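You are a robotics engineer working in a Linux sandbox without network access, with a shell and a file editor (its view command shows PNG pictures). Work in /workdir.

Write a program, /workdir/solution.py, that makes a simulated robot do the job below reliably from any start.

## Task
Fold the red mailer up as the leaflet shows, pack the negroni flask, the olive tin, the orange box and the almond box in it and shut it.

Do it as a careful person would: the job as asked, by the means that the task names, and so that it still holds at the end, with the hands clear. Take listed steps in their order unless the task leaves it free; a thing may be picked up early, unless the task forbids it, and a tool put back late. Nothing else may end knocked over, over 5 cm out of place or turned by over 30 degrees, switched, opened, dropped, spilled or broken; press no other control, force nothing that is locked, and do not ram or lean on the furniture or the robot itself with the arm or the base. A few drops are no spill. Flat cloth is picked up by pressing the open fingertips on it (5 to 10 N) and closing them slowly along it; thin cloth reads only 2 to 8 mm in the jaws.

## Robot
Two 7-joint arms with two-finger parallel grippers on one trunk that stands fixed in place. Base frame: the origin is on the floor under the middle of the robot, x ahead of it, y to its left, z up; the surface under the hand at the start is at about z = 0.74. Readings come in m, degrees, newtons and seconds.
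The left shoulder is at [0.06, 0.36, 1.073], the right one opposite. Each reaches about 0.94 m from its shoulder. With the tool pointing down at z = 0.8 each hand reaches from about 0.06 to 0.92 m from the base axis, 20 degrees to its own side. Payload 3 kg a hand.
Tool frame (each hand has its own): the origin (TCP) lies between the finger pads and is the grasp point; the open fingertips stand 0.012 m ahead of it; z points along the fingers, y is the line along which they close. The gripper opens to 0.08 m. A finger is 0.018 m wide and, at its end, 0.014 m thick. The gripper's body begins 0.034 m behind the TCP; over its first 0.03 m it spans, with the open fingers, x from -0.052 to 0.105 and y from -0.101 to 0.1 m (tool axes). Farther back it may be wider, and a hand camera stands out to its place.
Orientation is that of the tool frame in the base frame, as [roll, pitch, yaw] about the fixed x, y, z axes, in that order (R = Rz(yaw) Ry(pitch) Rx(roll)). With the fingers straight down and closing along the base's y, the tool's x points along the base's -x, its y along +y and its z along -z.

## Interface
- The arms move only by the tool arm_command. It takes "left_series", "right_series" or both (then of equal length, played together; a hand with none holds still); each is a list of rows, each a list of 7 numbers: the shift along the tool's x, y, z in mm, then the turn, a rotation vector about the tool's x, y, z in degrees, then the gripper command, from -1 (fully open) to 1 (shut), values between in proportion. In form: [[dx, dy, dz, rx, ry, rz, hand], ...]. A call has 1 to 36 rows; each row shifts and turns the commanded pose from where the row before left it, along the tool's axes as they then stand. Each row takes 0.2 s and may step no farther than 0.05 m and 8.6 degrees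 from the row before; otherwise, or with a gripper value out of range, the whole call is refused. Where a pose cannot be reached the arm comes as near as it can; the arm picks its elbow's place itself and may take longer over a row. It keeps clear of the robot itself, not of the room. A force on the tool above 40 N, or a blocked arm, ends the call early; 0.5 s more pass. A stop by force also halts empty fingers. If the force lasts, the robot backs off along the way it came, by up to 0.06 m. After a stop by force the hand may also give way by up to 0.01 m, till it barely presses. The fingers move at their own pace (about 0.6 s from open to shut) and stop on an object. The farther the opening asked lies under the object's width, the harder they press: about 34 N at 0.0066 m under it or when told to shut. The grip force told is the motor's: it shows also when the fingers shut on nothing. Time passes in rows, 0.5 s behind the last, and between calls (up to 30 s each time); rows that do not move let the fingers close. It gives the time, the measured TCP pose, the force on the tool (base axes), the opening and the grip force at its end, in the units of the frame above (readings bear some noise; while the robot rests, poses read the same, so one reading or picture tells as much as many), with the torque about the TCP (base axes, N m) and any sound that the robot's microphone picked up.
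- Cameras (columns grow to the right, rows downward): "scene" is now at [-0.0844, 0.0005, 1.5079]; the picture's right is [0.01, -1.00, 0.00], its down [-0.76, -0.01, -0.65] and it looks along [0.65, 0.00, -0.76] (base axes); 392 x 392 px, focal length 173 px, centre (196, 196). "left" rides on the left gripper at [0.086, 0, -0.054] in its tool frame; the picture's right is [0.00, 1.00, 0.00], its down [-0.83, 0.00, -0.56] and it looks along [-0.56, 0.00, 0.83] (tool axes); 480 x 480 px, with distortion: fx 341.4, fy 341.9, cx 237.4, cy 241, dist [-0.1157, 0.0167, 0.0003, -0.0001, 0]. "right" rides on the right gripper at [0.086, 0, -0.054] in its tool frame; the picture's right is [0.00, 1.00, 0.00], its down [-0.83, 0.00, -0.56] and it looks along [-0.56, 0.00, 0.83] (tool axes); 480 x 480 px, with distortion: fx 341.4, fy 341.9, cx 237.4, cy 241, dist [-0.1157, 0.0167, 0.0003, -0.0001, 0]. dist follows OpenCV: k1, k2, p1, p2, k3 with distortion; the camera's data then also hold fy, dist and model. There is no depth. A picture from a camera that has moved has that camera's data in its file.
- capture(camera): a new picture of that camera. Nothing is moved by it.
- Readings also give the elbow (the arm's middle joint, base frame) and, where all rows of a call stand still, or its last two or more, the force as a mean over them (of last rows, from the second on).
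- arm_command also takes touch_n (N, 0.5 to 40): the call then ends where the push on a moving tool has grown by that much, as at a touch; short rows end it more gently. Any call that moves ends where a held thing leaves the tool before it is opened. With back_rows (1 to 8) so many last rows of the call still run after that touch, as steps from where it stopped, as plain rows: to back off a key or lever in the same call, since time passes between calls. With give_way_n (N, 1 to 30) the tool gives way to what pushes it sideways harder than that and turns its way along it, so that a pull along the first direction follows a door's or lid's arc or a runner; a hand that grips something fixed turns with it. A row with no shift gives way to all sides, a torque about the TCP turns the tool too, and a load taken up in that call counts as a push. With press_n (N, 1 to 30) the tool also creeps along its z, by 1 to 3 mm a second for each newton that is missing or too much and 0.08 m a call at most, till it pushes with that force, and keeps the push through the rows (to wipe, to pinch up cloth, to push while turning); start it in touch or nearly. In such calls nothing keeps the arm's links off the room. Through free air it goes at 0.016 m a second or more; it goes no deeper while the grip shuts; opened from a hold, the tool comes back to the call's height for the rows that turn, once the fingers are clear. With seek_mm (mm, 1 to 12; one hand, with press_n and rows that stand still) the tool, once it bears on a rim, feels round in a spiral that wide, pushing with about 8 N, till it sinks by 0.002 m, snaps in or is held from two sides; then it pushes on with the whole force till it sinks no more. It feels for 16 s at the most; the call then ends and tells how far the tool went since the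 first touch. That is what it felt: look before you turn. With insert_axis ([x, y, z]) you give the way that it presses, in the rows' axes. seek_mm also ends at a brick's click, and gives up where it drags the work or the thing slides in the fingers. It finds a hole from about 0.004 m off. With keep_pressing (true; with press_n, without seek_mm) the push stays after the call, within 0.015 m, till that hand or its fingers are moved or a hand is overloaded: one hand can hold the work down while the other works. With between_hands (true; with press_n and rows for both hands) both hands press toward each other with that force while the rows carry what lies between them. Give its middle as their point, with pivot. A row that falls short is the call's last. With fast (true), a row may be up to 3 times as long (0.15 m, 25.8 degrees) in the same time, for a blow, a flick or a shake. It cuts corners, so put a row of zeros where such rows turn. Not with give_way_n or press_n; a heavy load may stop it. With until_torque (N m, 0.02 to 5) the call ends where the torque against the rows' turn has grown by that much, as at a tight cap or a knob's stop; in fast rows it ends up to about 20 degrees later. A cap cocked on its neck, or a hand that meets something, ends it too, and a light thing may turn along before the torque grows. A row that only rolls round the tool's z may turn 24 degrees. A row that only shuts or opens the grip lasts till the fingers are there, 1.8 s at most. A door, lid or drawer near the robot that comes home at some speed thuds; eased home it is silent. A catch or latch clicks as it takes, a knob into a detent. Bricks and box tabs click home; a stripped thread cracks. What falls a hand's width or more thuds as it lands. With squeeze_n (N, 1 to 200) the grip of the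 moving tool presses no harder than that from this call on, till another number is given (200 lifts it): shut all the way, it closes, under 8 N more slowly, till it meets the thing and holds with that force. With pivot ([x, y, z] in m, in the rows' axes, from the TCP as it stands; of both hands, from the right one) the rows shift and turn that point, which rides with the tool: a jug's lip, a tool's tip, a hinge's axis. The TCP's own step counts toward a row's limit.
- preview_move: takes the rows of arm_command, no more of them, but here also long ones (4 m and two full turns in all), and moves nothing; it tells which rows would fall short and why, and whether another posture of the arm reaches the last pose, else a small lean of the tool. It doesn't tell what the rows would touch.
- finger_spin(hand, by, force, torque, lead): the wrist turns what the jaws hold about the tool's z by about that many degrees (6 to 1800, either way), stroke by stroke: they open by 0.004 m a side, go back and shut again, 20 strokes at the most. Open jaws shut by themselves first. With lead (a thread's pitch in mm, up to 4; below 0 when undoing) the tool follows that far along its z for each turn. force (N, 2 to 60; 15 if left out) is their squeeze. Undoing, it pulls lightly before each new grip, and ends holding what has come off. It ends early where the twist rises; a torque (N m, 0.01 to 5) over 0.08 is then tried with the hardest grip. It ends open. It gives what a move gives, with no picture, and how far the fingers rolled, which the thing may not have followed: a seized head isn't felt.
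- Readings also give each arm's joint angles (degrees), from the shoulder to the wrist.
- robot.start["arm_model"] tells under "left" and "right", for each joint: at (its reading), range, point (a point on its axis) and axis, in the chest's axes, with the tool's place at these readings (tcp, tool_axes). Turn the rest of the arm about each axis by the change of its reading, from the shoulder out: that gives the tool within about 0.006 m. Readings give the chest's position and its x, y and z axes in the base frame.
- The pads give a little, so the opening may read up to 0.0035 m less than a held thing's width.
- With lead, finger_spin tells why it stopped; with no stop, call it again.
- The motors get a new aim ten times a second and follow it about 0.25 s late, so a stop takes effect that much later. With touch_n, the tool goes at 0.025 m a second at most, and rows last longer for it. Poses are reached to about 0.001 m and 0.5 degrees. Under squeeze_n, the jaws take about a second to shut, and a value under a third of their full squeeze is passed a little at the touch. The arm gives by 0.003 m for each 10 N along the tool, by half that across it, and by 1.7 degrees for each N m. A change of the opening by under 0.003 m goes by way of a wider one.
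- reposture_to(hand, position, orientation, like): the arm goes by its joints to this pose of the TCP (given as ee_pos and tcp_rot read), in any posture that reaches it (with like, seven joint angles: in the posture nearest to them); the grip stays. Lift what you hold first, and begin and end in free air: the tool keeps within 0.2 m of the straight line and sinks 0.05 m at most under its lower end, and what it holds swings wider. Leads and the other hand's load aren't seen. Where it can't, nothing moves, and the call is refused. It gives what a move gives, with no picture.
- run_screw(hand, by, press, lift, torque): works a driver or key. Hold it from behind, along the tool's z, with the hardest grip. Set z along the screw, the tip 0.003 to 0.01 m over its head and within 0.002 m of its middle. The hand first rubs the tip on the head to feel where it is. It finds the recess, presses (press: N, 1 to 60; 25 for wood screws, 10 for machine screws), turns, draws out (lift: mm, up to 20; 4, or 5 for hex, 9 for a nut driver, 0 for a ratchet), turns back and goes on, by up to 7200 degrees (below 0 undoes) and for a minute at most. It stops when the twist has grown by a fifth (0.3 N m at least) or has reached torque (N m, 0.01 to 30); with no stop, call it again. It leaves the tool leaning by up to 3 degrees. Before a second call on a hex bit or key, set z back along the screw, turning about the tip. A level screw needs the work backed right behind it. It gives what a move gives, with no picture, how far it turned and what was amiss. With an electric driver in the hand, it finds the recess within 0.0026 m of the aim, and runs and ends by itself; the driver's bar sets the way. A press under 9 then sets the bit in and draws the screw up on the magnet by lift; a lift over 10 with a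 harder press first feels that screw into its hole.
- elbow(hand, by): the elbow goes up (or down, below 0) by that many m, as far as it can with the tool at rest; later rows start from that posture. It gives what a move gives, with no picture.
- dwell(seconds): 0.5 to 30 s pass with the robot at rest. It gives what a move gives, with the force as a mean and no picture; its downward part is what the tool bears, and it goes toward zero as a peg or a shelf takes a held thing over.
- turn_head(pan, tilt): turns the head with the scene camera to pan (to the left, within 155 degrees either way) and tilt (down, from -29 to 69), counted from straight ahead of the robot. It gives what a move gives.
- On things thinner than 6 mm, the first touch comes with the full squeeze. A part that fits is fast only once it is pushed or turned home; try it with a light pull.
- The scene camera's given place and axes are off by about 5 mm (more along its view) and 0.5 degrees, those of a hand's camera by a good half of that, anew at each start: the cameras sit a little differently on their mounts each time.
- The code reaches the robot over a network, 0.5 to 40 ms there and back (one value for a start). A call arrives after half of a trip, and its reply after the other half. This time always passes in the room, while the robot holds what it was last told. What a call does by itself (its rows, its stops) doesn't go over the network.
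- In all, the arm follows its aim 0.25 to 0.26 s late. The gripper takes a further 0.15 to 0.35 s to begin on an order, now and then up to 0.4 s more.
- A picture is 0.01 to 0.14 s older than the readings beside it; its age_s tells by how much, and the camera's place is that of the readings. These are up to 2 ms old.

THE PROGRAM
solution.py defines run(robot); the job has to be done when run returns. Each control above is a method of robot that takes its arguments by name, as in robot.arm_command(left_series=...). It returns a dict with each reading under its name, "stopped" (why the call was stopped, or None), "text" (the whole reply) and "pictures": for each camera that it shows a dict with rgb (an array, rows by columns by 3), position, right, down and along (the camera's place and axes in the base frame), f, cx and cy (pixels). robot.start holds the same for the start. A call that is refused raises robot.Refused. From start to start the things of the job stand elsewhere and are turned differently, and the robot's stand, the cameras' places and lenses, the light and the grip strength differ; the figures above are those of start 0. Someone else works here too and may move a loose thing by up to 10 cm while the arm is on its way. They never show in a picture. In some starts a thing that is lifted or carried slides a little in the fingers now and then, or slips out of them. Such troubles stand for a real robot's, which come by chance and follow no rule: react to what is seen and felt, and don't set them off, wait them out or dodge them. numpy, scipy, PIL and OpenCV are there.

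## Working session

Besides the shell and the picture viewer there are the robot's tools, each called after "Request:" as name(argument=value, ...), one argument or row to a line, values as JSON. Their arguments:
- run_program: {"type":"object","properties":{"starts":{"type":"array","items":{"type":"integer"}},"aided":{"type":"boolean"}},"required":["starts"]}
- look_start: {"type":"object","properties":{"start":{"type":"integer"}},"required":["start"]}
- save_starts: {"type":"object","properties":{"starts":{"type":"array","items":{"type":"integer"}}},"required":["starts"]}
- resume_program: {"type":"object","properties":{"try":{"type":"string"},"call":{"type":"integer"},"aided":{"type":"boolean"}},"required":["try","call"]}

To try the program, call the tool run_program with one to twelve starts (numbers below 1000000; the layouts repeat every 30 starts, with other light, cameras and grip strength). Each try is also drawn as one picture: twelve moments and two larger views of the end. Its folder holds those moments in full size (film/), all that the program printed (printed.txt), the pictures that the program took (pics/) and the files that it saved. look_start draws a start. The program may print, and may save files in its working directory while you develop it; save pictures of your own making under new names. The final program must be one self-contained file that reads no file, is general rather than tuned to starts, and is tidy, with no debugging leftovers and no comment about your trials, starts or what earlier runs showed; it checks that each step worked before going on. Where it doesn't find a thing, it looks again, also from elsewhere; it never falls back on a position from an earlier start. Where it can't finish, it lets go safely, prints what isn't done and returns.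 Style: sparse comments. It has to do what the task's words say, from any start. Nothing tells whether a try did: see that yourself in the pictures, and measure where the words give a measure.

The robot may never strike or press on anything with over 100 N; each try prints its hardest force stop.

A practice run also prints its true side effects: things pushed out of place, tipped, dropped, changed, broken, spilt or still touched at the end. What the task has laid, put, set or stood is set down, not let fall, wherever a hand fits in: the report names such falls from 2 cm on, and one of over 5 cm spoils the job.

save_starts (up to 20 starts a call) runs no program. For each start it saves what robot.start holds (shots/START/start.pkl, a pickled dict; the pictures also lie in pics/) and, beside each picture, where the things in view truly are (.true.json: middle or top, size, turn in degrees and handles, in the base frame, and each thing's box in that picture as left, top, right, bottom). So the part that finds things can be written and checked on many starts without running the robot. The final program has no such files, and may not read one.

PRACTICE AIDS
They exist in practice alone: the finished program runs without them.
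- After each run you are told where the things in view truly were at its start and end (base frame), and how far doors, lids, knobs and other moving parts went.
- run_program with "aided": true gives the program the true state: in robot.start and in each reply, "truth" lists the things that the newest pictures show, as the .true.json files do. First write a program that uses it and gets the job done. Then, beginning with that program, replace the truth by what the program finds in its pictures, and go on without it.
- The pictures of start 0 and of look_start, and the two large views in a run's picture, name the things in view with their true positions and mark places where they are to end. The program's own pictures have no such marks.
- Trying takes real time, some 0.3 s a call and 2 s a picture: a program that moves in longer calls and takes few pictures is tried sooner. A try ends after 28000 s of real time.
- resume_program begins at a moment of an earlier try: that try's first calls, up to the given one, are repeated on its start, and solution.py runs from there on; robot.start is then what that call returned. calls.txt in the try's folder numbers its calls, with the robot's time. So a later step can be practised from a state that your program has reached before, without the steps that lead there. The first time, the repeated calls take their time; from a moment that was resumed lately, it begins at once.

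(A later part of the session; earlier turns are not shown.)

```bash
cd /workdir && cat src/e_job.py | head -420
```

```text
# ---------------------------------------------------------------- hand poses at the mailer
# m is 1 on the mailer's right side and -1 on its left.

def mirrored(m, azimuth):
    return azimuth if m > 0 else 180 - azimuth


def heading(azimuth):
    return np.array([cosd(azimuth), sind(azimuth), 0.0])


def on_blank(spot, azimuth, cant, middle, turn, z):
    """A fingertip's corner on a spot, given from the blank's middle, which turns with it."""
    azimuth += turn
    return middle + rz(turn) @ spot - 5 * heading(azimuth) + z * UP, tool(azimuth, 12, azimuth + cant), 0


def behind_flap(crease, azimuth, angle, radius, lean):
    """The shut fingertips' corner on the outer face of a flap that opens toward azimuth."""
    out = heading(azimuth)
    corner = (np.array([*crease, 1.5]) + out * (radius * cosd(angle) + 1.5 * sind(angle))
              + UP * (radius * sind(angle) - 1.5 * cosd(angle)))
    return corner + 9 * (out * cosd(lean) - UP * sind(lean)), tool(azimuth, lean), 0


def under_tuck(angle, depth):
    """The tuck flap's edge rests that far up the side of the shut, slanting fingers."""
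    y = 59 + 224 * cosd(angle) - depth * sind(55) + 9 * cosd(55)
    z = 224 * sind(angle) - depth * cosd(55) - 9 * sind(55)
    return at(-40, y, z, tool(90, 55), 0)


def from_side(m, x, y, z, lean, opening):
    """The hand reaches in from the side, camera uppermost, fingers closing along Y."""
    return at(m * x, y, z, tool(mirrored(m, 180), lean, mirrored(m, 0)), opening)


def behind_side(m, angle, roll, radius, lean, azimuth):
    """A fingertip's edge on the inner wall, which is bent by roll against the outer wall."""
    top = np.array([98.3, 1.5]) + 59.2 * heading(angle)[:2]
    point = top + radius * heading(angle + roll)[:2] + 1.5 * heading(angle + roll - 90)[:2]
    half = 9 * abs(cosd(azimuth)) + 14 * abs(sind(azimuth))
    x, z = point + half * np.sign(180 - lean - angle - roll) * heading(-lean)[:2]
    return at(m * x, -10, z, tool(mirrored(m, azimuth), lean, mirrored(m, 0)), 0)


def astride_side(m, x, z, lean, opening):
    """The fingers close along X, with the edge of the inner one at x, z."""
    return at(m * (x + opening / 2 * cosd(lean)), -5, z - opening / 2 * sind(lean),
              tool(270, lean, mirrored(m, 0)), opening)


def lid_flap_grip(angle, opening):
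    """How far out along an upright lid's flap, and at what Y, the hand bends it to angle."""
    y = 57.5 - 38 * sind(angle) + 1.5 * cosd(angle) + opening / 2
    return 38 * cosd(angle) + 1.5 * sind(angle), y + np.interp(angle, [70, 95], [14, 3])


def astride_tuck(angle):
    """One finger on the tuck flap and one above the lid, which is shut as far as angle."""
    flap = angle + np.interp(angle, [0, 30, 55, 66, 78], [92, 98, 110, 110, 104])
    radius = np.interp(angle, [0, 15, 60, 78], [28, 33, 33, 20])
    y = 59 - 114.3 * sind(angle) - radius * sind(flap) + 1.5 * cosd(flap)
    z = 62.1 + 114.3 * cosd(angle) + radius * cosd(flap) + 1.5 * sind(flap)
    return at(58, y + 25 * cosd(10), z + 25 * sind(10), rx(10) @ tool(180, 12), 50)


def turned(grip, about, rotation, shift=(0, 0, 0)):
    place, R = grip
    return np.array(about) + rotation @ (place - about) + shift, rotation @ R, None


# ---------------------------------------------------------------- the job

# x, y, z, azimuth and lean of the left hand; the right one mirrors it
SURVEY = [(520, 300, 365, 180, 22), (690, 310, 300, 180, 15), (600, 200, 260, 70, 5)]
SECOND_SURVEY = [(470, 420, 300, 120, 15), (720, 440, 290, 170, 15), (540, 170, 330, 150, 15)]
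PACKING = [("negroni flask", -33, 0), ("orange box", 33, 0), ("olive tin", -35, 19), ("almond box", 35, 18)]
PRESS_SPOTS = [(m * x, y, 0) for x, y in ((128, 0), (40, -88), (40, 175)) for m in (-1, 1)]
WORK_X = 595
CLEAR_Y = 400


class Job:
    def __init__(self, robot):
        self.robot, self.arms = robot, Arms(robot)
        self.white, self.mounts = {}, {hand: np.zeros(6) for hand in HANDS}
        self.edge = self.span = self.mailer = None
        self.folds, self.things = {}, {}

    def steps(self):
        return [
            ("find the mailer and the things", self.survey),
            ("clear room for folding", self.clear_room),
            ("bring the blank to the table's edge", self.bring_to_edge),
            ("fold the front wall", self.fold_front),
            ("fold the back wall", self.fold_back),
            ("fold the right side", lambda: self.fold_side("right")),
            ("fold the left side", lambda: self.fold_side("left")),
            ("pack the four things", self.pack),
            ("fold the lid's tuck flap and wings", self.fold_lid_flaps),
            ("shut the lid", self.shut),
        ]

    # -------- looking

    def look(self, *hands):
        views = []
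        for hand in hands or HANDS:
            picture = self.robot.capture(camera=hand)["pictures"][hand]
            view = View(hand, picture, self.arms.opening(hand), self.white.get(hand))
            self.white[hand], view.mount = view.white, self.mounts[hand]
            views.append(view)
        return views

    def look_over_table(self, stations):
        self.arms.frame = ROOM
        views = []
        for x, y, z, azimuth, lean in stations:
            self.arms.move(left=[at(x, y, z, tool(azimuth, -lean), 0)],
                           right=[at(x, -y, z, tool(-azimuth, -lean), 0)], step=48)
            views += self.look()
        return views

    def find_blank(self, views, calibrate=False):
        pose, _, quality = fit_mailer(views, search_blank(views), {})
        if calibrate:
            pose, _, quality = fit_mailer(views, pose, {}, calibrate=True, reaches=(9, 6, 4, 3))
        if quality < 0.6:
            return False
        self.mailer = pose
        self.mounts.update({view.hand: view.mount for view in views})
        return True

    def locate(self, views, *loose):
        """Measures the mailer's pose and the loose folds, and takes it as the arms' frame."""
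        best = (0,)
        for ring, turns in ((0, [0]), (22, [0]), (50, [-10, 10]), (90, [-10, 10])):
            for way, turn in itertools.product(range(0, 360, 45 if ring else 360), turns):
                guess = np.add(self.mailer, ring * heading(way) + turn * UP)
                pose, folds, quality = fit_mailer(views, guess, self.folds, loose)
                best = max(best, (quality, pose, folds), key=lambda fit: fit[0])
            if best[0] > 0.6:
                break
        if best[0] < 0.45:
            raise Failed("the mailer doesn't look as it should")
        _, self.mailer, self.folds = best
        self.arms.frame = self.mailer

    def note_things(self, views, names):
        hidden = mailer_solids(self.mailer, self.folds)
        found = {name: find_thing(views, name, hidden) for name in names}
        self.things.update({name: pose for name, pose in found.items() if pose is not None})
        return [name for name in names if found[name] is None]

    def search_things(self, names, optional=False):
        """Looks from one place after another. Returns the names of those that it hasn't found."""
        for station in SURVEY + SECOND_SURVEY:
            names = names and self.note_things(self.look_over_table([station]), names)
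        if names and not optional:
            raise Failed("can't find the " + " or the ".join(names))
        return names

    def survey(self):
        views = []
        for stations in (SURVEY, SECOND_SURVEY):
            views += self.look_over_table(stations)
            table = find_table(views[:2] + views[6:8])
            if table and self.find_blank(views, calibrate=True):
                self.edge, self.span = table
                missing = self.note_things(views, THINGS)
                return self.search_things(missing)
        raise Failed("can't find the blank or the table's edge")

    # -------- handling the four things

    def rise(self, hand, z):
        self.arms.shift(hand, 0, 0, max(0, z - self.arms.aim(hand)[0][2]))

    def drag(self, hand, name, azimuth, distance, lean):
        """Presses on the thing and draws it toward azimuth."""
        arms, way = self.arms, heading(azimuth)
        place = np.array([*self.things[name][:2], THINGS[name][2] + 9 * sind(lean)]) + 6 * way
        arms.go(hand, at(*(place + 100 * way + 90 * UP), tool(azimuth + 180, lean, azimuth), 0))
        arms.go(hand, at(*(place + 60 * way + 15 * UP)), at(*(place + 12 * UP)), step=25)
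        arms.go(hand, at(*(place - 4 * UP)), step=3, touch_n=3)
        arms.bear_down(hand, 5, 3)
        arms.shift(hand, *(distance * way), step=8)
        arms.shift(hand, 0, 0, 90)
        self.things[name] = self.things[name] + distance * way

    def make_free(self, hand, name):
        """Drags a thing that lies out of reach or close to the mailer's walls. Tells if it did."""
        place = self.things[name] * [1, 1, 0]
        inward = shoulder(hand) - place
        x, y, _ = to_local(self.mailer, place)
        if self.folds and abs(x) < 235 and abs(y) < 200:
            self.drag(hand, name, -90 * SIDE[hand], 265 - abs(x), 58)
        elif np.linalg.norm(inward) > 785:
            self.drag(hand, name, np.degrees(np.arctan2(*inward[1::-1])), np.linalg.norm(inward) - 740, 28)
        else:
            return False
        return True

    def pick(self, name):
        """Returns the hand that now holds the thing, a little above the table."""
        arms = self.arms
        for _ in range(8):
            arms.frame = ROOM
            x, y, yaw = self.things[name]
            hand = "left" if y > 0 else "right"
            self.rise(hand, 100)
            if self.make_free(hand, name):
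                continue
            middle = 180 + 25 * SIDE[hand]
            arms.go(hand, at(x, y, 115, tool(wrap(yaw - middle, 90) + middle, 4), 72), step=48)
            if self.note_things(self.look(hand), [name]):
                self.search_things([name])
                if np.hypot(*(self.things[name][:2] - [x, y])) > 6:
                    continue
                arms.go(hand, at(x, y, 115, tool(wrap(yaw - middle, 90) + middle, 4), 72), step=48)
            elif np.hypot(*(self.things[name][:2] - [x, y])) > 25:
                continue
            x, y, yaw = self.things[name]
            azimuth = lean_and_azimuth(hand, arms.aim(hand)[1])[2]
            arms.go(hand, at(x, y, 36, tool(azimuth + wrap(yaw - azimuth, 90), 4)))
            if arms.go(hand, at(x, y, 9), step=5, touch_n=5):
                arms.go(hand, jaws(0), squeeze_n=200)
                arms.go(hand, *PAUSE)
                if self.holds(hand, name) and self.bring(hand, name, at(x, y, 36), step=14):
                    return hand
            arms.go(hand, jaws(76), *PAUSE)
        raise Failed(f"can't get hold of the {name}")

    def bring(self, hand, name, *way, **options):
        return self.arms.go(hand, *way, carrying=True, **options) and self.holds(hand, name)

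    def holds(self, hand, name):
        return -5 < self.arms.opening(hand) - THINGS[name][1] < 3

    def set_down(self, hand, z, opening):
        """Lowers what the hand holds till it bears, near height z, and lets go."""
        arms = self.arms
        x, y, _ = arms.aim(hand)[0]
        arms.go(hand, at(x, y, z), step=4, touch_n=3, carrying=True)
        arms.go(hand, jaws(opening), *PAUSE, *PAUSE)

    def in_the_way(self, name):
        ys = to_room(self.things[name], thing_corners(name))[:, 1]
        return ys.max() > -CLEAR_Y and ys.min() < CLEAR_Y

    def free_place(self, name):
        left = self.things[name][1] > 0
        y = min(455, self.span[1] - 35) if left else max(-455, self.span[0] + 35)
        taken = [to_room(pose, thing_corners(other)) for other, pose in self.things.items()
                 if other != name] + mailer_solids(self.mailer, self.folds)
        hulls = [cv2.convexHull(np.float32(solid[:, :2])) for solid in taken]
        near = to_room(self.edge, (0, y, 0))[0]
        for x in sorted(np.arange(near + 75, 790, 10), key=lambda x: abs(x - 540)):
            if all(cv2.pointPolygonTest(hull, (x + dx, y), True) < -62 for hull in hulls for dx in (-15, 15)):
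                return x, y
        raise Failed(f"there is no room to put the {name} aside")

    def put_aside(self, name):
        arms = self.arms
        hand = self.pick(name)
        x, y = self.free_place(name)
        if self.bring(hand, name, at(x, y, 36, tool(180, 4)), step=30):
            self.set_down(hand, 8, 70)
            self.things[name] = np.array([x, y, 0])
        else:
            self.things[name] = np.array([*arms.aim(hand)[0][:2], 0])
            arms.go(hand, jaws(76), *PAUSE)
        self.rise(hand, 115)
        if self.note_things(self.look(hand), [name]):
            self.search_things([name])

    def clear_room(self):
        for _ in range(10):
            blocking = [name for name in THINGS if self.in_the_way(name)]
            if not blocking:
                return
            self.put_aside(max(blocking, key=lambda name: abs(self.things[name][1])))
        raise Failed("things keep lying in the way")

    # -------- the flat blank

    def look_at_blank(self, calibrate=False):
        arms = self.arms
        arms.frame = ROOM
        x, y, _ = to_room(self.mailer, MIDDLE)
        x, y = np.clip(x, 430, 640), np.clip(y, -110, 110)
        views = []
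        for azimuth in (165, 15, 90) if calibrate else (90,):
            arms.move(left=[at(x + 50 * cosd(azimuth), y + 165, 215, tool(azimuth), 0)],
                      right=[at(x + 50 * cosd(azimuth), y - 165, 215, tool(-azimuth), 0)], step=48)
            views += self.look()
        if not (self.find_blank(views, calibrate) or self.find_blank(self.look_over_table(SURVEY))):
            raise Failed("can't find the blank")

    def plan_slide(self, via, goal, turn):
        """For each hand a spot on the blank and a way to lean, and how far the hands can turn it."""
        start, choices = to_room(self.mailer, MIDDLE), []
        for pair, share in itertools.product(itertools.permutations(PRESS_SPOTS, 2), (1, 0.6, 0.3)):
            spots = to_room(self.mailer, pair) - start
            if not 250 < np.linalg.norm(spots[0] - spots[1]) < 270:
                continue
            skew = wrap(np.degrees(np.arctan2(*(spots[0] - spots[1])[1::-1])) - 90)
            stroke = share * (np.clip(skew + turn, -50, 50) - skew)
            grips, excess = {}, [0, abs(skew) - 55]
            for hand, spot in zip(HANDS, spots):
                for cant in (35, -35):
                    grips[hand] = spot, skew - 90 * SIDE[hand], cant * SIDE[hand]
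                    poses = [on_blank(*grips[hand], *stop, 20) for stop in ((start, 0), (via, 0), (goal, stroke))]
                    farthest = max(stretch(hand, pose) for pose in poses)
                    if farthest < REACH - 30:
                        break
                excess += [farthest - REACH] + [25 - to_local(self.edge, pose[0])[0] for pose in poses]
            cost = abs(turn - stroke) + 0.1 * abs(skew) + 0.03 * np.linalg.norm(sum(spots)) + 20 * max(excess)
            choices.append((cost, grips, stroke))
        return min(choices, key=lambda choice: choice[0])[1:]

    def slide(self, via, goal, turn):
        """Both hands press on the blank, take its middle over via to goal and turn it meanwhile."""
        arms, start = self.arms, to_room(self.mailer, MIDDLE)
        grips, turn = self.plan_slide(via, goal, turn)

        def both(*course):
            return {hand: [on_blank(*grips[hand], middle, turn * share, z) for middle, share, z in course]
                    for hand in HANDS}

        arms.move(**both((start, 0, 60), (start, 0, 14)))
        arms.move(**both((start, 0, 3)), step=2)
        try:
            arms.move(**both((via, 0, 3)), step=7)
            longest = max(np.linalg.norm(goal - via), 2.5 * abs(turn), 8)
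            arms.move(**both(*[(via + (goal - via) * t, t, 3) for t in arc(0, longest, 6) / longest]))
            yaw = self.mailer[2] + turn
            self.mailer = np.array([*to_room((*goal[:2], yaw), -MIDDLE)[:2], yaw])
        except Failed as error:
            print(f"Sliding was cut short: {error}")
        arms.move(**{hand: [at(*arms.aim(hand)[0][:2], 40)] for hand in HANDS}, step=12)

    def bring_to_edge(self):
        yaw = self.edge[2] + 180
        hub = to_room(self.edge, (max(150, 530 - self.edge[0]), -25, 0))
        goal = to_room(self.edge, (max(47, 386 - self.edge[0]), min(-25, self.edge[0] - 455), 0))
        calibrated = False
        for _ in range(10):
            central = np.linalg.norm(to_room(self.mailer, MIDDLE) - hub) < 110
            self.look_at_blank(calibrate=central and not calibrated)
            calibrated |= central
            middle, turn = to_room(self.mailer, MIDDLE), wrap(yaw - self.mailer[2])
            depth, across, _ = to_local(self.edge, middle) - to_local(self.edge, goal)
            if abs(turn) < 4 and abs(depth) < 9 and abs(across) < 25:
                return
            if abs(turn) < 25 and calibrated:
                self.slide(middle, goal + (goal - middle) * (0.1 + 3 / np.hypot(depth, across)), 1.2 * turn)
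            else:
                self.slide(hub, hub, turn)
        raise Failed("the blank won't slide into place")

    # -------- front and back wall

    def hold_flat(self, hand, x, y, azimuth, lean, opening, force):
        arms, z = self.arms, CARD + 9 * sind(lean)
        arms.go(hand, at(x, y, z + 25, tool(azimuth, lean), opening), at(x, y, z + 6))
        arms.go(hand, at(x, y, z + 0.5), step=2.5)
        arms.go(hand, at(x, y, z - force / 4), step=1.6)
        arms.bear_down(hand, force, 3)

    def ease_off(self, hand, lift=25):
        place = self.arms.place(hand)
        self.arms.go(hand, at(*(place + 4 * UP)), step=4)
        self.arms.go(hand, at(*(place + lift * UP)))

    def fold_front(self):
        """The wall's end stands out over the table's edge, where a finger gets under it."""
        arms = self.arms
        arms.frame = self.mailer
        x = to_local(self.edge, to_room(self.mailer, (0, -125, 0)))[0] + 31

        def push(angle, radius=50):
            crease = np.interp(angle, [15, 70], [x, 70]), -59
            return behind_flap(crease, 270, angle, radius, np.interp(angle, [60, 120], [18, 22]))

        arms.move(left=[at(x, -140, 60, tool(270, 18), 0)], right=[at(-10, 40, 60, tool(90, 33), 80)])
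        self.hold_flat("right", -12, 15, 90, 33, 80, 18)
        arms.go("left", at(x, -138, 0), push(-18, 68), push(-18, 56), step=15)
        arms.go("left", *[push(a, np.interp(a, [-18, 40], [56, 50])) for a in arc(-18, 120, 7)])
        arms.go("left", *map(push, arc(120, 160, 4)))
        arms.wait(2)
        arms.go("left", *map(push, arc(160, 70, 9)))
        self.ease_off("right")
        arms.move(left=[at(x, -110, 100, None, 36)], right=[at(-40, 100, 90, None, 0), at(-60, 200, 190, tool(90))])
        arms.reposture("left", at(-25, -62, 130, tool(180)))
        self.folds.update({"front": 85, "left front ear": -22, "right front ear": -22})
        self.locate(self.look(), "front")
        if self.folds["front"] < 65:
            raise Failed("the front wall doesn't stay up")

    def pinch_front(self, hand, x, z, lean):
        """Takes the front wall as it leans and sets it upright."""
        arms, grip = self.arms, (np.array([x, -59, z]), tool(mirrored(SIDE[hand], 0), lean))
        front = min(self.folds["front"], 90)
        place = turned(grip, (0, -59, 1.5), rx(90 - front))[0]
        R = rx(np.clip(90 - front, 8, 14)) @ grip[1]
        arms.go(hand, (place - 55 * R[:, 2], R, 40), *PAUSE)
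        arms.go(hand, at(*place), step=20)
        arms.go(hand, jaws(0), squeeze_n=200)
        arms.go(hand, at(*grip[0], grip[1]), step=3, turn=3)
        self.check_pinch(hand)
        self.folds["front"] = 90

    def check_pinch(self, hand):
        if not 1.2 < self.arms.opening(hand) < 4.5:
            raise Failed("the front wall isn't between the fingers")

    def unpinch(self, hand):
        arms = self.arms
```

```bash
cd /workdir && sed -n 420,760p src/e_job.py
```

```text
        arms = self.arms
        arms.go(hand, jaws(55))
        place, R = arms.aim(hand)
        arms.go(hand, at(*(place - [0, 8, 0])), at(*(place - [0, 8, 0] - 60 * R[:, 2])))

    def carry(self, hand, goal):
        """Slides the pinched mailer to the goal pose."""
        arms, grip = self.arms, self.arms.aim(hand)
        shift, turn = to_local(self.mailer, (*goal[:2], 0)), wrap(goal[2] - self.mailer[2])
        n = int(1.4 * max(abs(turn) / 5, np.linalg.norm(shift) / 25)) + 3
        shares = (1 - np.cos(np.linspace(0, np.pi, n + 1)[1:])) / 2
        arms.shift(hand, 0, 0, 2)
        kept = arms.go(hand, *[turned(grip, (0, 0, 0), rz(turn * t), shift * t + 2 * UP) for t in shares],
                       carrying=True)
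        place, R = arms.aims[hand][:2]
        yaw = np.degrees(np.arctan2(*(R @ grip[1].T)[1::-1, 0]))
        arms.frame = self.mailer = np.array([*(place - rz(yaw) @ grip[0])[:2], yaw])
        arms.shift(hand, 0, 0, -2)
        return kept

    def fold_back(self):
        """Tilting the blank lifts the lid's far edge, so that the other hand gets under it."""
        arms = self.arms
        self.pinch_front("left", -25, 27, 0)
        arms.go("right", at(-60, 240, 160, tool(90), 0))
        self.carry("left", (max(to_room(self.edge, (47, 150, 0))[0], 425), 150, 180))
        grip, under = arms.aim("left"), under_tuck(20, 24)

        def tilted(angle, y, z):
            return turned(grip, (0, -59, 0), rx(angle), (0, y, z))

        def push_tuck(angle):
            """The finger slips outward meanwhile: pushed inward, the lid's crease would buckle."""
            return behind_flap((-40, 50), 90, angle, 203 + angle / 8, np.interp(angle, [35, 70], [55, 77]))

        def push_wall(angle):
            return behind_flap((-30, 50), 90, angle, np.interp(angle, [69, 90, 112], [125, 86, 53]),
                               np.interp(angle, [69, 125, 140], [77, 23, 18]))

        arms.move(left=[tilted(0, 0, 30), tilted(43, -8, 115)],
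                  right=[at(*(under[0] + [0, 50, 40]), *under[1:]), at(*(under[0] + [0, 50, 0]))])
        arms.wait(0.7)
        arms.go("right", under)
        arms.go("left", tilted(36, -10, 75), tilted(15, -8, 40), tilted(0, -1, 1), step=20, turn=4)
        self.unpinch("left")
        arms.go("left", at(-151, -22, 90, tool(180, 32), 30))
        self.hold_flat("left", -151, -22, 180, 32, 30, 20)
        arms.go("right", *[under_tuck(a, 26 - a / 8) for a in arc(20, 35, 3)])
        arms.go("right", *map(push_tuck, arc(35, 75, 3)))
        arms.go("right", push_tuck(69), push_wall(69), step=15)
        arms.go("right", *map(push_wall, arc(69, 142, 4)))

        # The holding hand makes way for the lid's wing.
        self.ease_off("left", 15)
        self.hold_flat("left", -195, -22, 200, 20, 30, 12)
        arms.go("right", *PAUSE * 8, press_n=24)
        arms.go("right", *map(push_wall, arc(150, 69, 7)))
        self.ease_off("left")
        arms.move(left=[at(-190, -60, 110), at(-110, -90, 150, rx(12) @ tool(180), 40)],
                  right=[at(-40, 200, 290, tool(90, -12))])
        self.folds.update({"front": 84, "back": 82, "left back ear": -15, "right back ear": -15})
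        self.locate(self.look(), "front", "back")
        if self.folds["back"] < 65:
            raise Failed("the back wall doesn't stay up")

    # -------- the side walls

    def viewpoint(self, hand):
        m = SIDE[hand]
        return at(m * 135, -65, 215, tool(mirrored(m, -20), 4), 0)

    def take_hold(self, hand):
        """That hand pinches the front wall and bears down, with the mailer at the work place."""
        arms, other = self.arms, OTHER[hand]
        if hand == "left":
            self.pinch_front(hand, -65, 27, 20)
            arms.go(other, at(0, 420, 240))
            x = np.clip(WORK_X, self.edge[0] + 100, self.edge[0] + 285)
            self.carry(hand, (x, -10, -90))
        else:
            arms.move(right=[at(100, -50, 100, tool(0, 20), 40)])
            self.pinch_front(hand, 60, 30, 20)
        arms.shift(hand, 0, 0, -4, step=2)
        arms.go(other, at(SIDE[other] * 260, -120, 215, tool(mirrored(SIDE[other], -50))), self.viewpoint(other))
        self.locate(self.look(other), "back")

    def fold_ears(self, hand):
        arms, m = self.arms, SIDE[hand]

        def reach(x, y, opening):
            return from_side(m, x, y, 27, 61, opening)

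        arms.go(hand, from_side(m, 230, 0, 90, 61, 80))
        for end, astride, y, x in ((-1, -52, -4, 108), (1, 50, 12, 114)):
            arms.go(hand, reach(175, astride, 80), reach(135, astride, 80), step=30)
            arms.go(hand, reach(135, y + 24 * end, 70), reach(132, y + 10 * end, 44), reach(122, y, 26),
                    reach(x, y, 26), *PAUSE, step=8)
            arms.go(hand, reach(165, y, 30))
        arms.go(hand, reach(165, 4, 70), *PAUSE, reach(134, 4, 70))
        arms.go(hand, reach(122, 3, 56), reach(108, 2, 40), reach(90, 2, 40), step=6)
        arms.go(hand, reach(70, 2, 54), *PAUSE, *PAUSE, step=5)
        arms.go(hand, reach(165, 0, 40))

    def raise_side(self, hand):
        """The holding hand tips the mailer, so that this one gets under the side flap."""
        arms, m, other = self.arms, SIDE[hand], OTHER[hand]
        place, R = arms.aim(other)
        grip = place + 4 * UP, R

        def front_at(angle, z):
            return turned(grip, (0, -59, 1.5), rx(90 - angle), z * UP)

        def push(angle):
            return behind_side(m, angle, 0, 40, np.interp(angle, [60, 90], [52, 40]),
                               np.interp(angle, [35, 75], [180, 270]))

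        tipped = turned(grip, (place[0], -59, 0), ry(-5 * m) @ rx(8), 20 * UP)
        arms.move(**{hand: [from_side(m, 250, 0, 30, 52, 0), from_side(m, 245, 0, 14, 52, 0)],
                     other: [front_at(90, 0), tipped]}, step=20, turn=4)
        arms.go(hand, from_side(m, 205, 0, 14, 52, 0), step=20)
        arms.go(other, front_at(84, 0), front_at(84, -4), step=8, turn=3)
        arms.go(hand, *map(push, arc(8, 60, 6)))
        arms.go(other, front_at(90, -4), turn=2)
        arms.go(hand, *map(push, arc(60, 90, 6)))

    def roll_inner_wall(self, hand):
        arms, m, other = self.arms, SIDE[hand], OTHER[hand]

        def nip(*pose):
            return astride_side(m, *pose)

        def at_wing(x, y, z):
            return from_side(-m, x, y, z, 58, 0)

        def roll(angle):
            """Pushed close to them, the first of the two creases at the top gives way alone."""
            return behind_side(m, 90, angle, np.interp(angle, [0, 25], [36, 20]),
                               np.interp(angle, [0, 30, 90], [40, 32, -3]), 270)

        arms.go(hand, *map(roll, arc(0, 89, 5)))
        arms.go(hand, at(90 * m, -5, 61), *PAUSE, nip(65, 64, 0, 54), *PAUSE, step=5)
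        arms.go(hand, nip(54, 61, 12, 54), nip(53, 52, 10, 50), step=6)

        # The other hand sets the back wall upright, so that the inner wall clears its ear.
        arms.shift(other, 0, 0, 4, step=4)
        arms.go(other, jaws(40), *PAUSE)
        place, R = arms.aim(other)
        arms.go(other, at(*(place - 60 * R[:, 2])), at(-220 * m, -50, 130, tool(270, 30, mirrored(m, 180)), 0),
                at_wing(190, 60, 125), at_wing(175, 135, 125), at_wing(122, 135, 125))
        arms.go(other, at_wing(122, 100, 128), at_wing(122, 73, 128), step=9)
        arms.go(hand, nip(58, 39, 5, 44), nip(68, 29, 0, 33), nip(77, 25, 0, 24), step=4)
        seated = self.seat_tabs(hand)
        arms.go(hand, at(95 * m, -5, 22), step=4)
        arms.go(hand, jaws(40), *PAUSE, squeeze_n=200)
        arms.go(hand, at(95 * m, -5, 85))
        arms.go(other, at_wing(122, 110, 128), at_wing(200, 110, 128), step=15)
        return seated

    def seat_tabs(self, hand):
        """Squeezes the double wall and presses it down till its tabs click into the base."""
        arms, x = self.arms, 95 * SIDE[hand]
        for z in (6, 4, 3):
            for way, squeeze in (([at(x, -5, 22, None, 0), *PAUSE * 3], 200), (PAUSE * 2, 5),
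                                 ([at(x, -5, z), *PAUSE], 5), ([jaws(12), *PAUSE, at(x, -5, z - 1), *PAUSE], 5)):
                arms.go(hand, *way, step=2, squeeze_n=squeeze)
                if arms.clicked():
                    return True
            arms.go(hand, at(x, -5, 22), step=4)
        return False

    def fold_side(self, hand):
        self.take_hold(OTHER[hand])
        self.fold_ears(hand)
        self.raise_side(hand)
        if not self.roll_inner_wall(hand):
            raise Failed("the tabs don't click into their slots")
        self.folds.update({f"{hand} {name}": 90 for name in ("front ear", "back ear", "outer", "top", "inner")})
        self.folds.update(front=88, back=87)
        self.look_at_box("front", "back")

    def look_at_box(self, *loose):
        arms = self.arms
        arms.frame = self.mailer
        for hand in HANDS:
            if arms.aim(hand)[0][1] > 0:
                arms.go(hand, at(SIDE[hand] * 220, -20, 160))
        arms.move(**{hand: [self.viewpoint(hand)] for hand in HANDS})
        self.locate(self.look(), *loose)

    # -------- packing

    def pack_one(self, name, x, below):
        """Returns whether the thing now lies in the mailer."""
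        arms = self.arms
        hand = self.pick(name)
        m, rest = SIDE[hand], max(17, CARD + below + 7)
        arms.frame = self.mailer
        beside = at(m * 250, 0, 36, tool(270, 4))
        if (self.bring(hand, name, beside, step=30)
                and self.bring(hand, name, at(m * 150, 2, 82), at(x, 4, 82), step=35)):
            arms.go(hand, at(x, 4, rest), step=5, touch_n=3, carrying=True)
            if self.holds(hand, name) and arms.place(hand)[2] > rest + 14:
                if self.bring(hand, name, at(x, 4, 95), at(m * 250, 0, 95), beside, step=25):
                    self.set_down(hand, 8, 70)
            else:
                arms.go(hand, jaws(THINGS[name][1] + 4), *PAUSE, *PAUSE)
                arms.go(hand, at(x, 0, 90), step=20)
                arms.go(hand, at(m * 250, -40, 115))
                return True
        over_box = abs(arms.place(hand)[0]) < 110
        self.rise(hand, 100)
        arms.go(hand, at(m * 250, -40, 115))
        return bool(self.search_things([name], optional=over_box))

    def pack(self):
        for hand, m in SIDE.items():
            self.arms.go(hand, at(m * 260, -40, 170, tool(270)))
        for name, x, below in PACKING:
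            if not any(self.pack_one(name, x, below) for _ in range(5)):
                raise Failed(f"the {name} won't go in")
            del self.things[name]
        self.look_at_box("back")

    # -------- the lid

    def fold_tuck(self):
        """Leaves the flap springy: pressing on the front wall, it is what keeps the lid shut."""
        arms = self.arms

        def at_wing(x, opening, z=130):
            return from_side(-1, x, 57.5, z, 75, opening)

        def bend(angle, above=0):
            out, y = lid_flap_grip(angle, 52)
            return at(-62, y, 173 + out + above, tool(0, 8), 52)

        arms.go("left", at(-220, -20, 160), at_wing(220, 40))
        arms.move(left=[at_wing(110, 40)], right=[at(150, 0, 255, tool(0), 52), bend(-20, 45), bend(-20)])
        arms.go("left", at_wing(110, 12), jaws(0), *PAUSE, at_wing(110, 0, 126.5))
        arms.go("right", *map(bend, arc(-20, 112, 6.5)))
        arms.go("right", *map(bend, arc(112, 40, 12)), bend(40, 45), at(200, -20, 250))
        arms.go("left", at_wing(110, 40), *PAUSE, at_wing(220, 40))
        self.folds["tuck"] = 55

    def fold_wing(self, hand):
        """The other hand holds the mailer down by its contents meanwhile."""
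        arms, m, other = self.arms, SIDE[hand], OTHER[hand]

        def reach(x, y, opening=54):
            return from_side(m, x, y, 116, 70, opening)

        def bend(angle):
            out, y = lid_flap_grip(angle, 54)
            return reach(90 + out, y)

        arms.move(**{other: [at(-200 * m, -70, 150, tool(270, 25), 0), at(-34 * m, -45, 110), at(-34 * m, -15, 56)],
                     hand: [at(220 * m, -20, 160), reach(220, 30), reach(190, 112)]})
        arms.go(other, at(-34 * m, -15, 38), step=3, touch_n=4)
        arms.bear_down(other, 14, 5)
        arms.go(hand, bend(-20))
        arms.go(hand, *map(bend, arc(-20, 95, 7)))
        arms.go(hand, reach(56, 56), step=5)
        arms.go(hand, reach(56, 56, 30), *PAUSE, jaws(0), *PAUSE, *PAUSE)
        doubled = arms.opening(hand) > 4.5
        arms.go(hand, reach(56, 56, 70), *PAUSE, reach(130, 56, 70), reach(220, 30, 70))
        self.ease_off(other, 12)
        arms.go(other, at(-34 * m, -45, 110), at(-200 * m, -70, 150))
        if not doubled:
            raise Failed(f"the lid's {hand} wing didn't fold")
        self.folds[hand + " wing"] = 93

    def fold_lid_flaps(self):
        self.fold_tuck()
        self.look_at_box("back")
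        self.fold_wing("right")
        self.fold_wing("left")
        self.look_at_box("back")

    def shut(self):
        arms = self.arms
        above = astride_tuck(0)[0]
        arms.move(left=[at(-160, -30, 235, *astride_tuck(0)[1:]), at(*(above + 55 * UP))],
                  right=[at(220, -20, 160), from_side(1, 220, 30, 90, 65, 0), from_side(1, 170, 90, 50, 65, 0),
                         from_side(1, 85, 90, 45, 65, 0)])
        arms.move(left=[at(*(above + 45 * UP))], right=[at(85, 77, 45)], step=6)
        arms.go("left", astride_tuck(0), step=5)
        arms.go("left", *map(astride_tuck, arc(0, 78, 2.5)))
        arms.go("left", jaws(80), *PAUSE)
        arms.shift("left", 0, 0, -12, step=2)
        arms.bear_down("left", 14, 16)
        home = arms.place("left")[2] < 56.5
        self.ease_off("left", 75)
        arms.go("right", at(85, 90, 45), at(220, 90, 60))
        arms.go("left", at(-135, -65, 150))
        self.folds.update(back=90, lid=90, tuck=90)
        self.look_at_box("lid")
        if not home or self.folds["lid"] < 85:
            raise Failed("the lid doesn't stay shut")

    def let_go(self):
        arms = self.arms
        arms.frame = ROOM
        for hand in HANDS:
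            try:
                arms.renew_aim(hand)
                if any(self.holds(hand, name) for name in self.things) and arms.aims[hand][2] == 0:
                    self.set_down(hand, 8, arms.opening(hand) + 8)
                arms.go(hand, jaws(min(80, arms.opening(hand) + 20)), *PAUSE)
                place, R = arms.aim(hand)
                arms.go(hand, at(*(place - 90 * R[:, 2])), step=5, touch_n=10)
            except (Failed, self.robot.Refused) as error:
                print(f"The {hand} hand could not back off: {error}")


def run(robot):
    job = Job(robot)
    steps = job.steps()
    for i, (_, step) in enumerate(steps):
        try:
            step()
        except (Failed, robot.Refused) as error:
            job.let_go()
            print(f"Stopped: {error}. Not done: {'; '.join(name for name, _ in steps[i:])}.")
            return
    print("The mailer is folded, packed and shut.")
```

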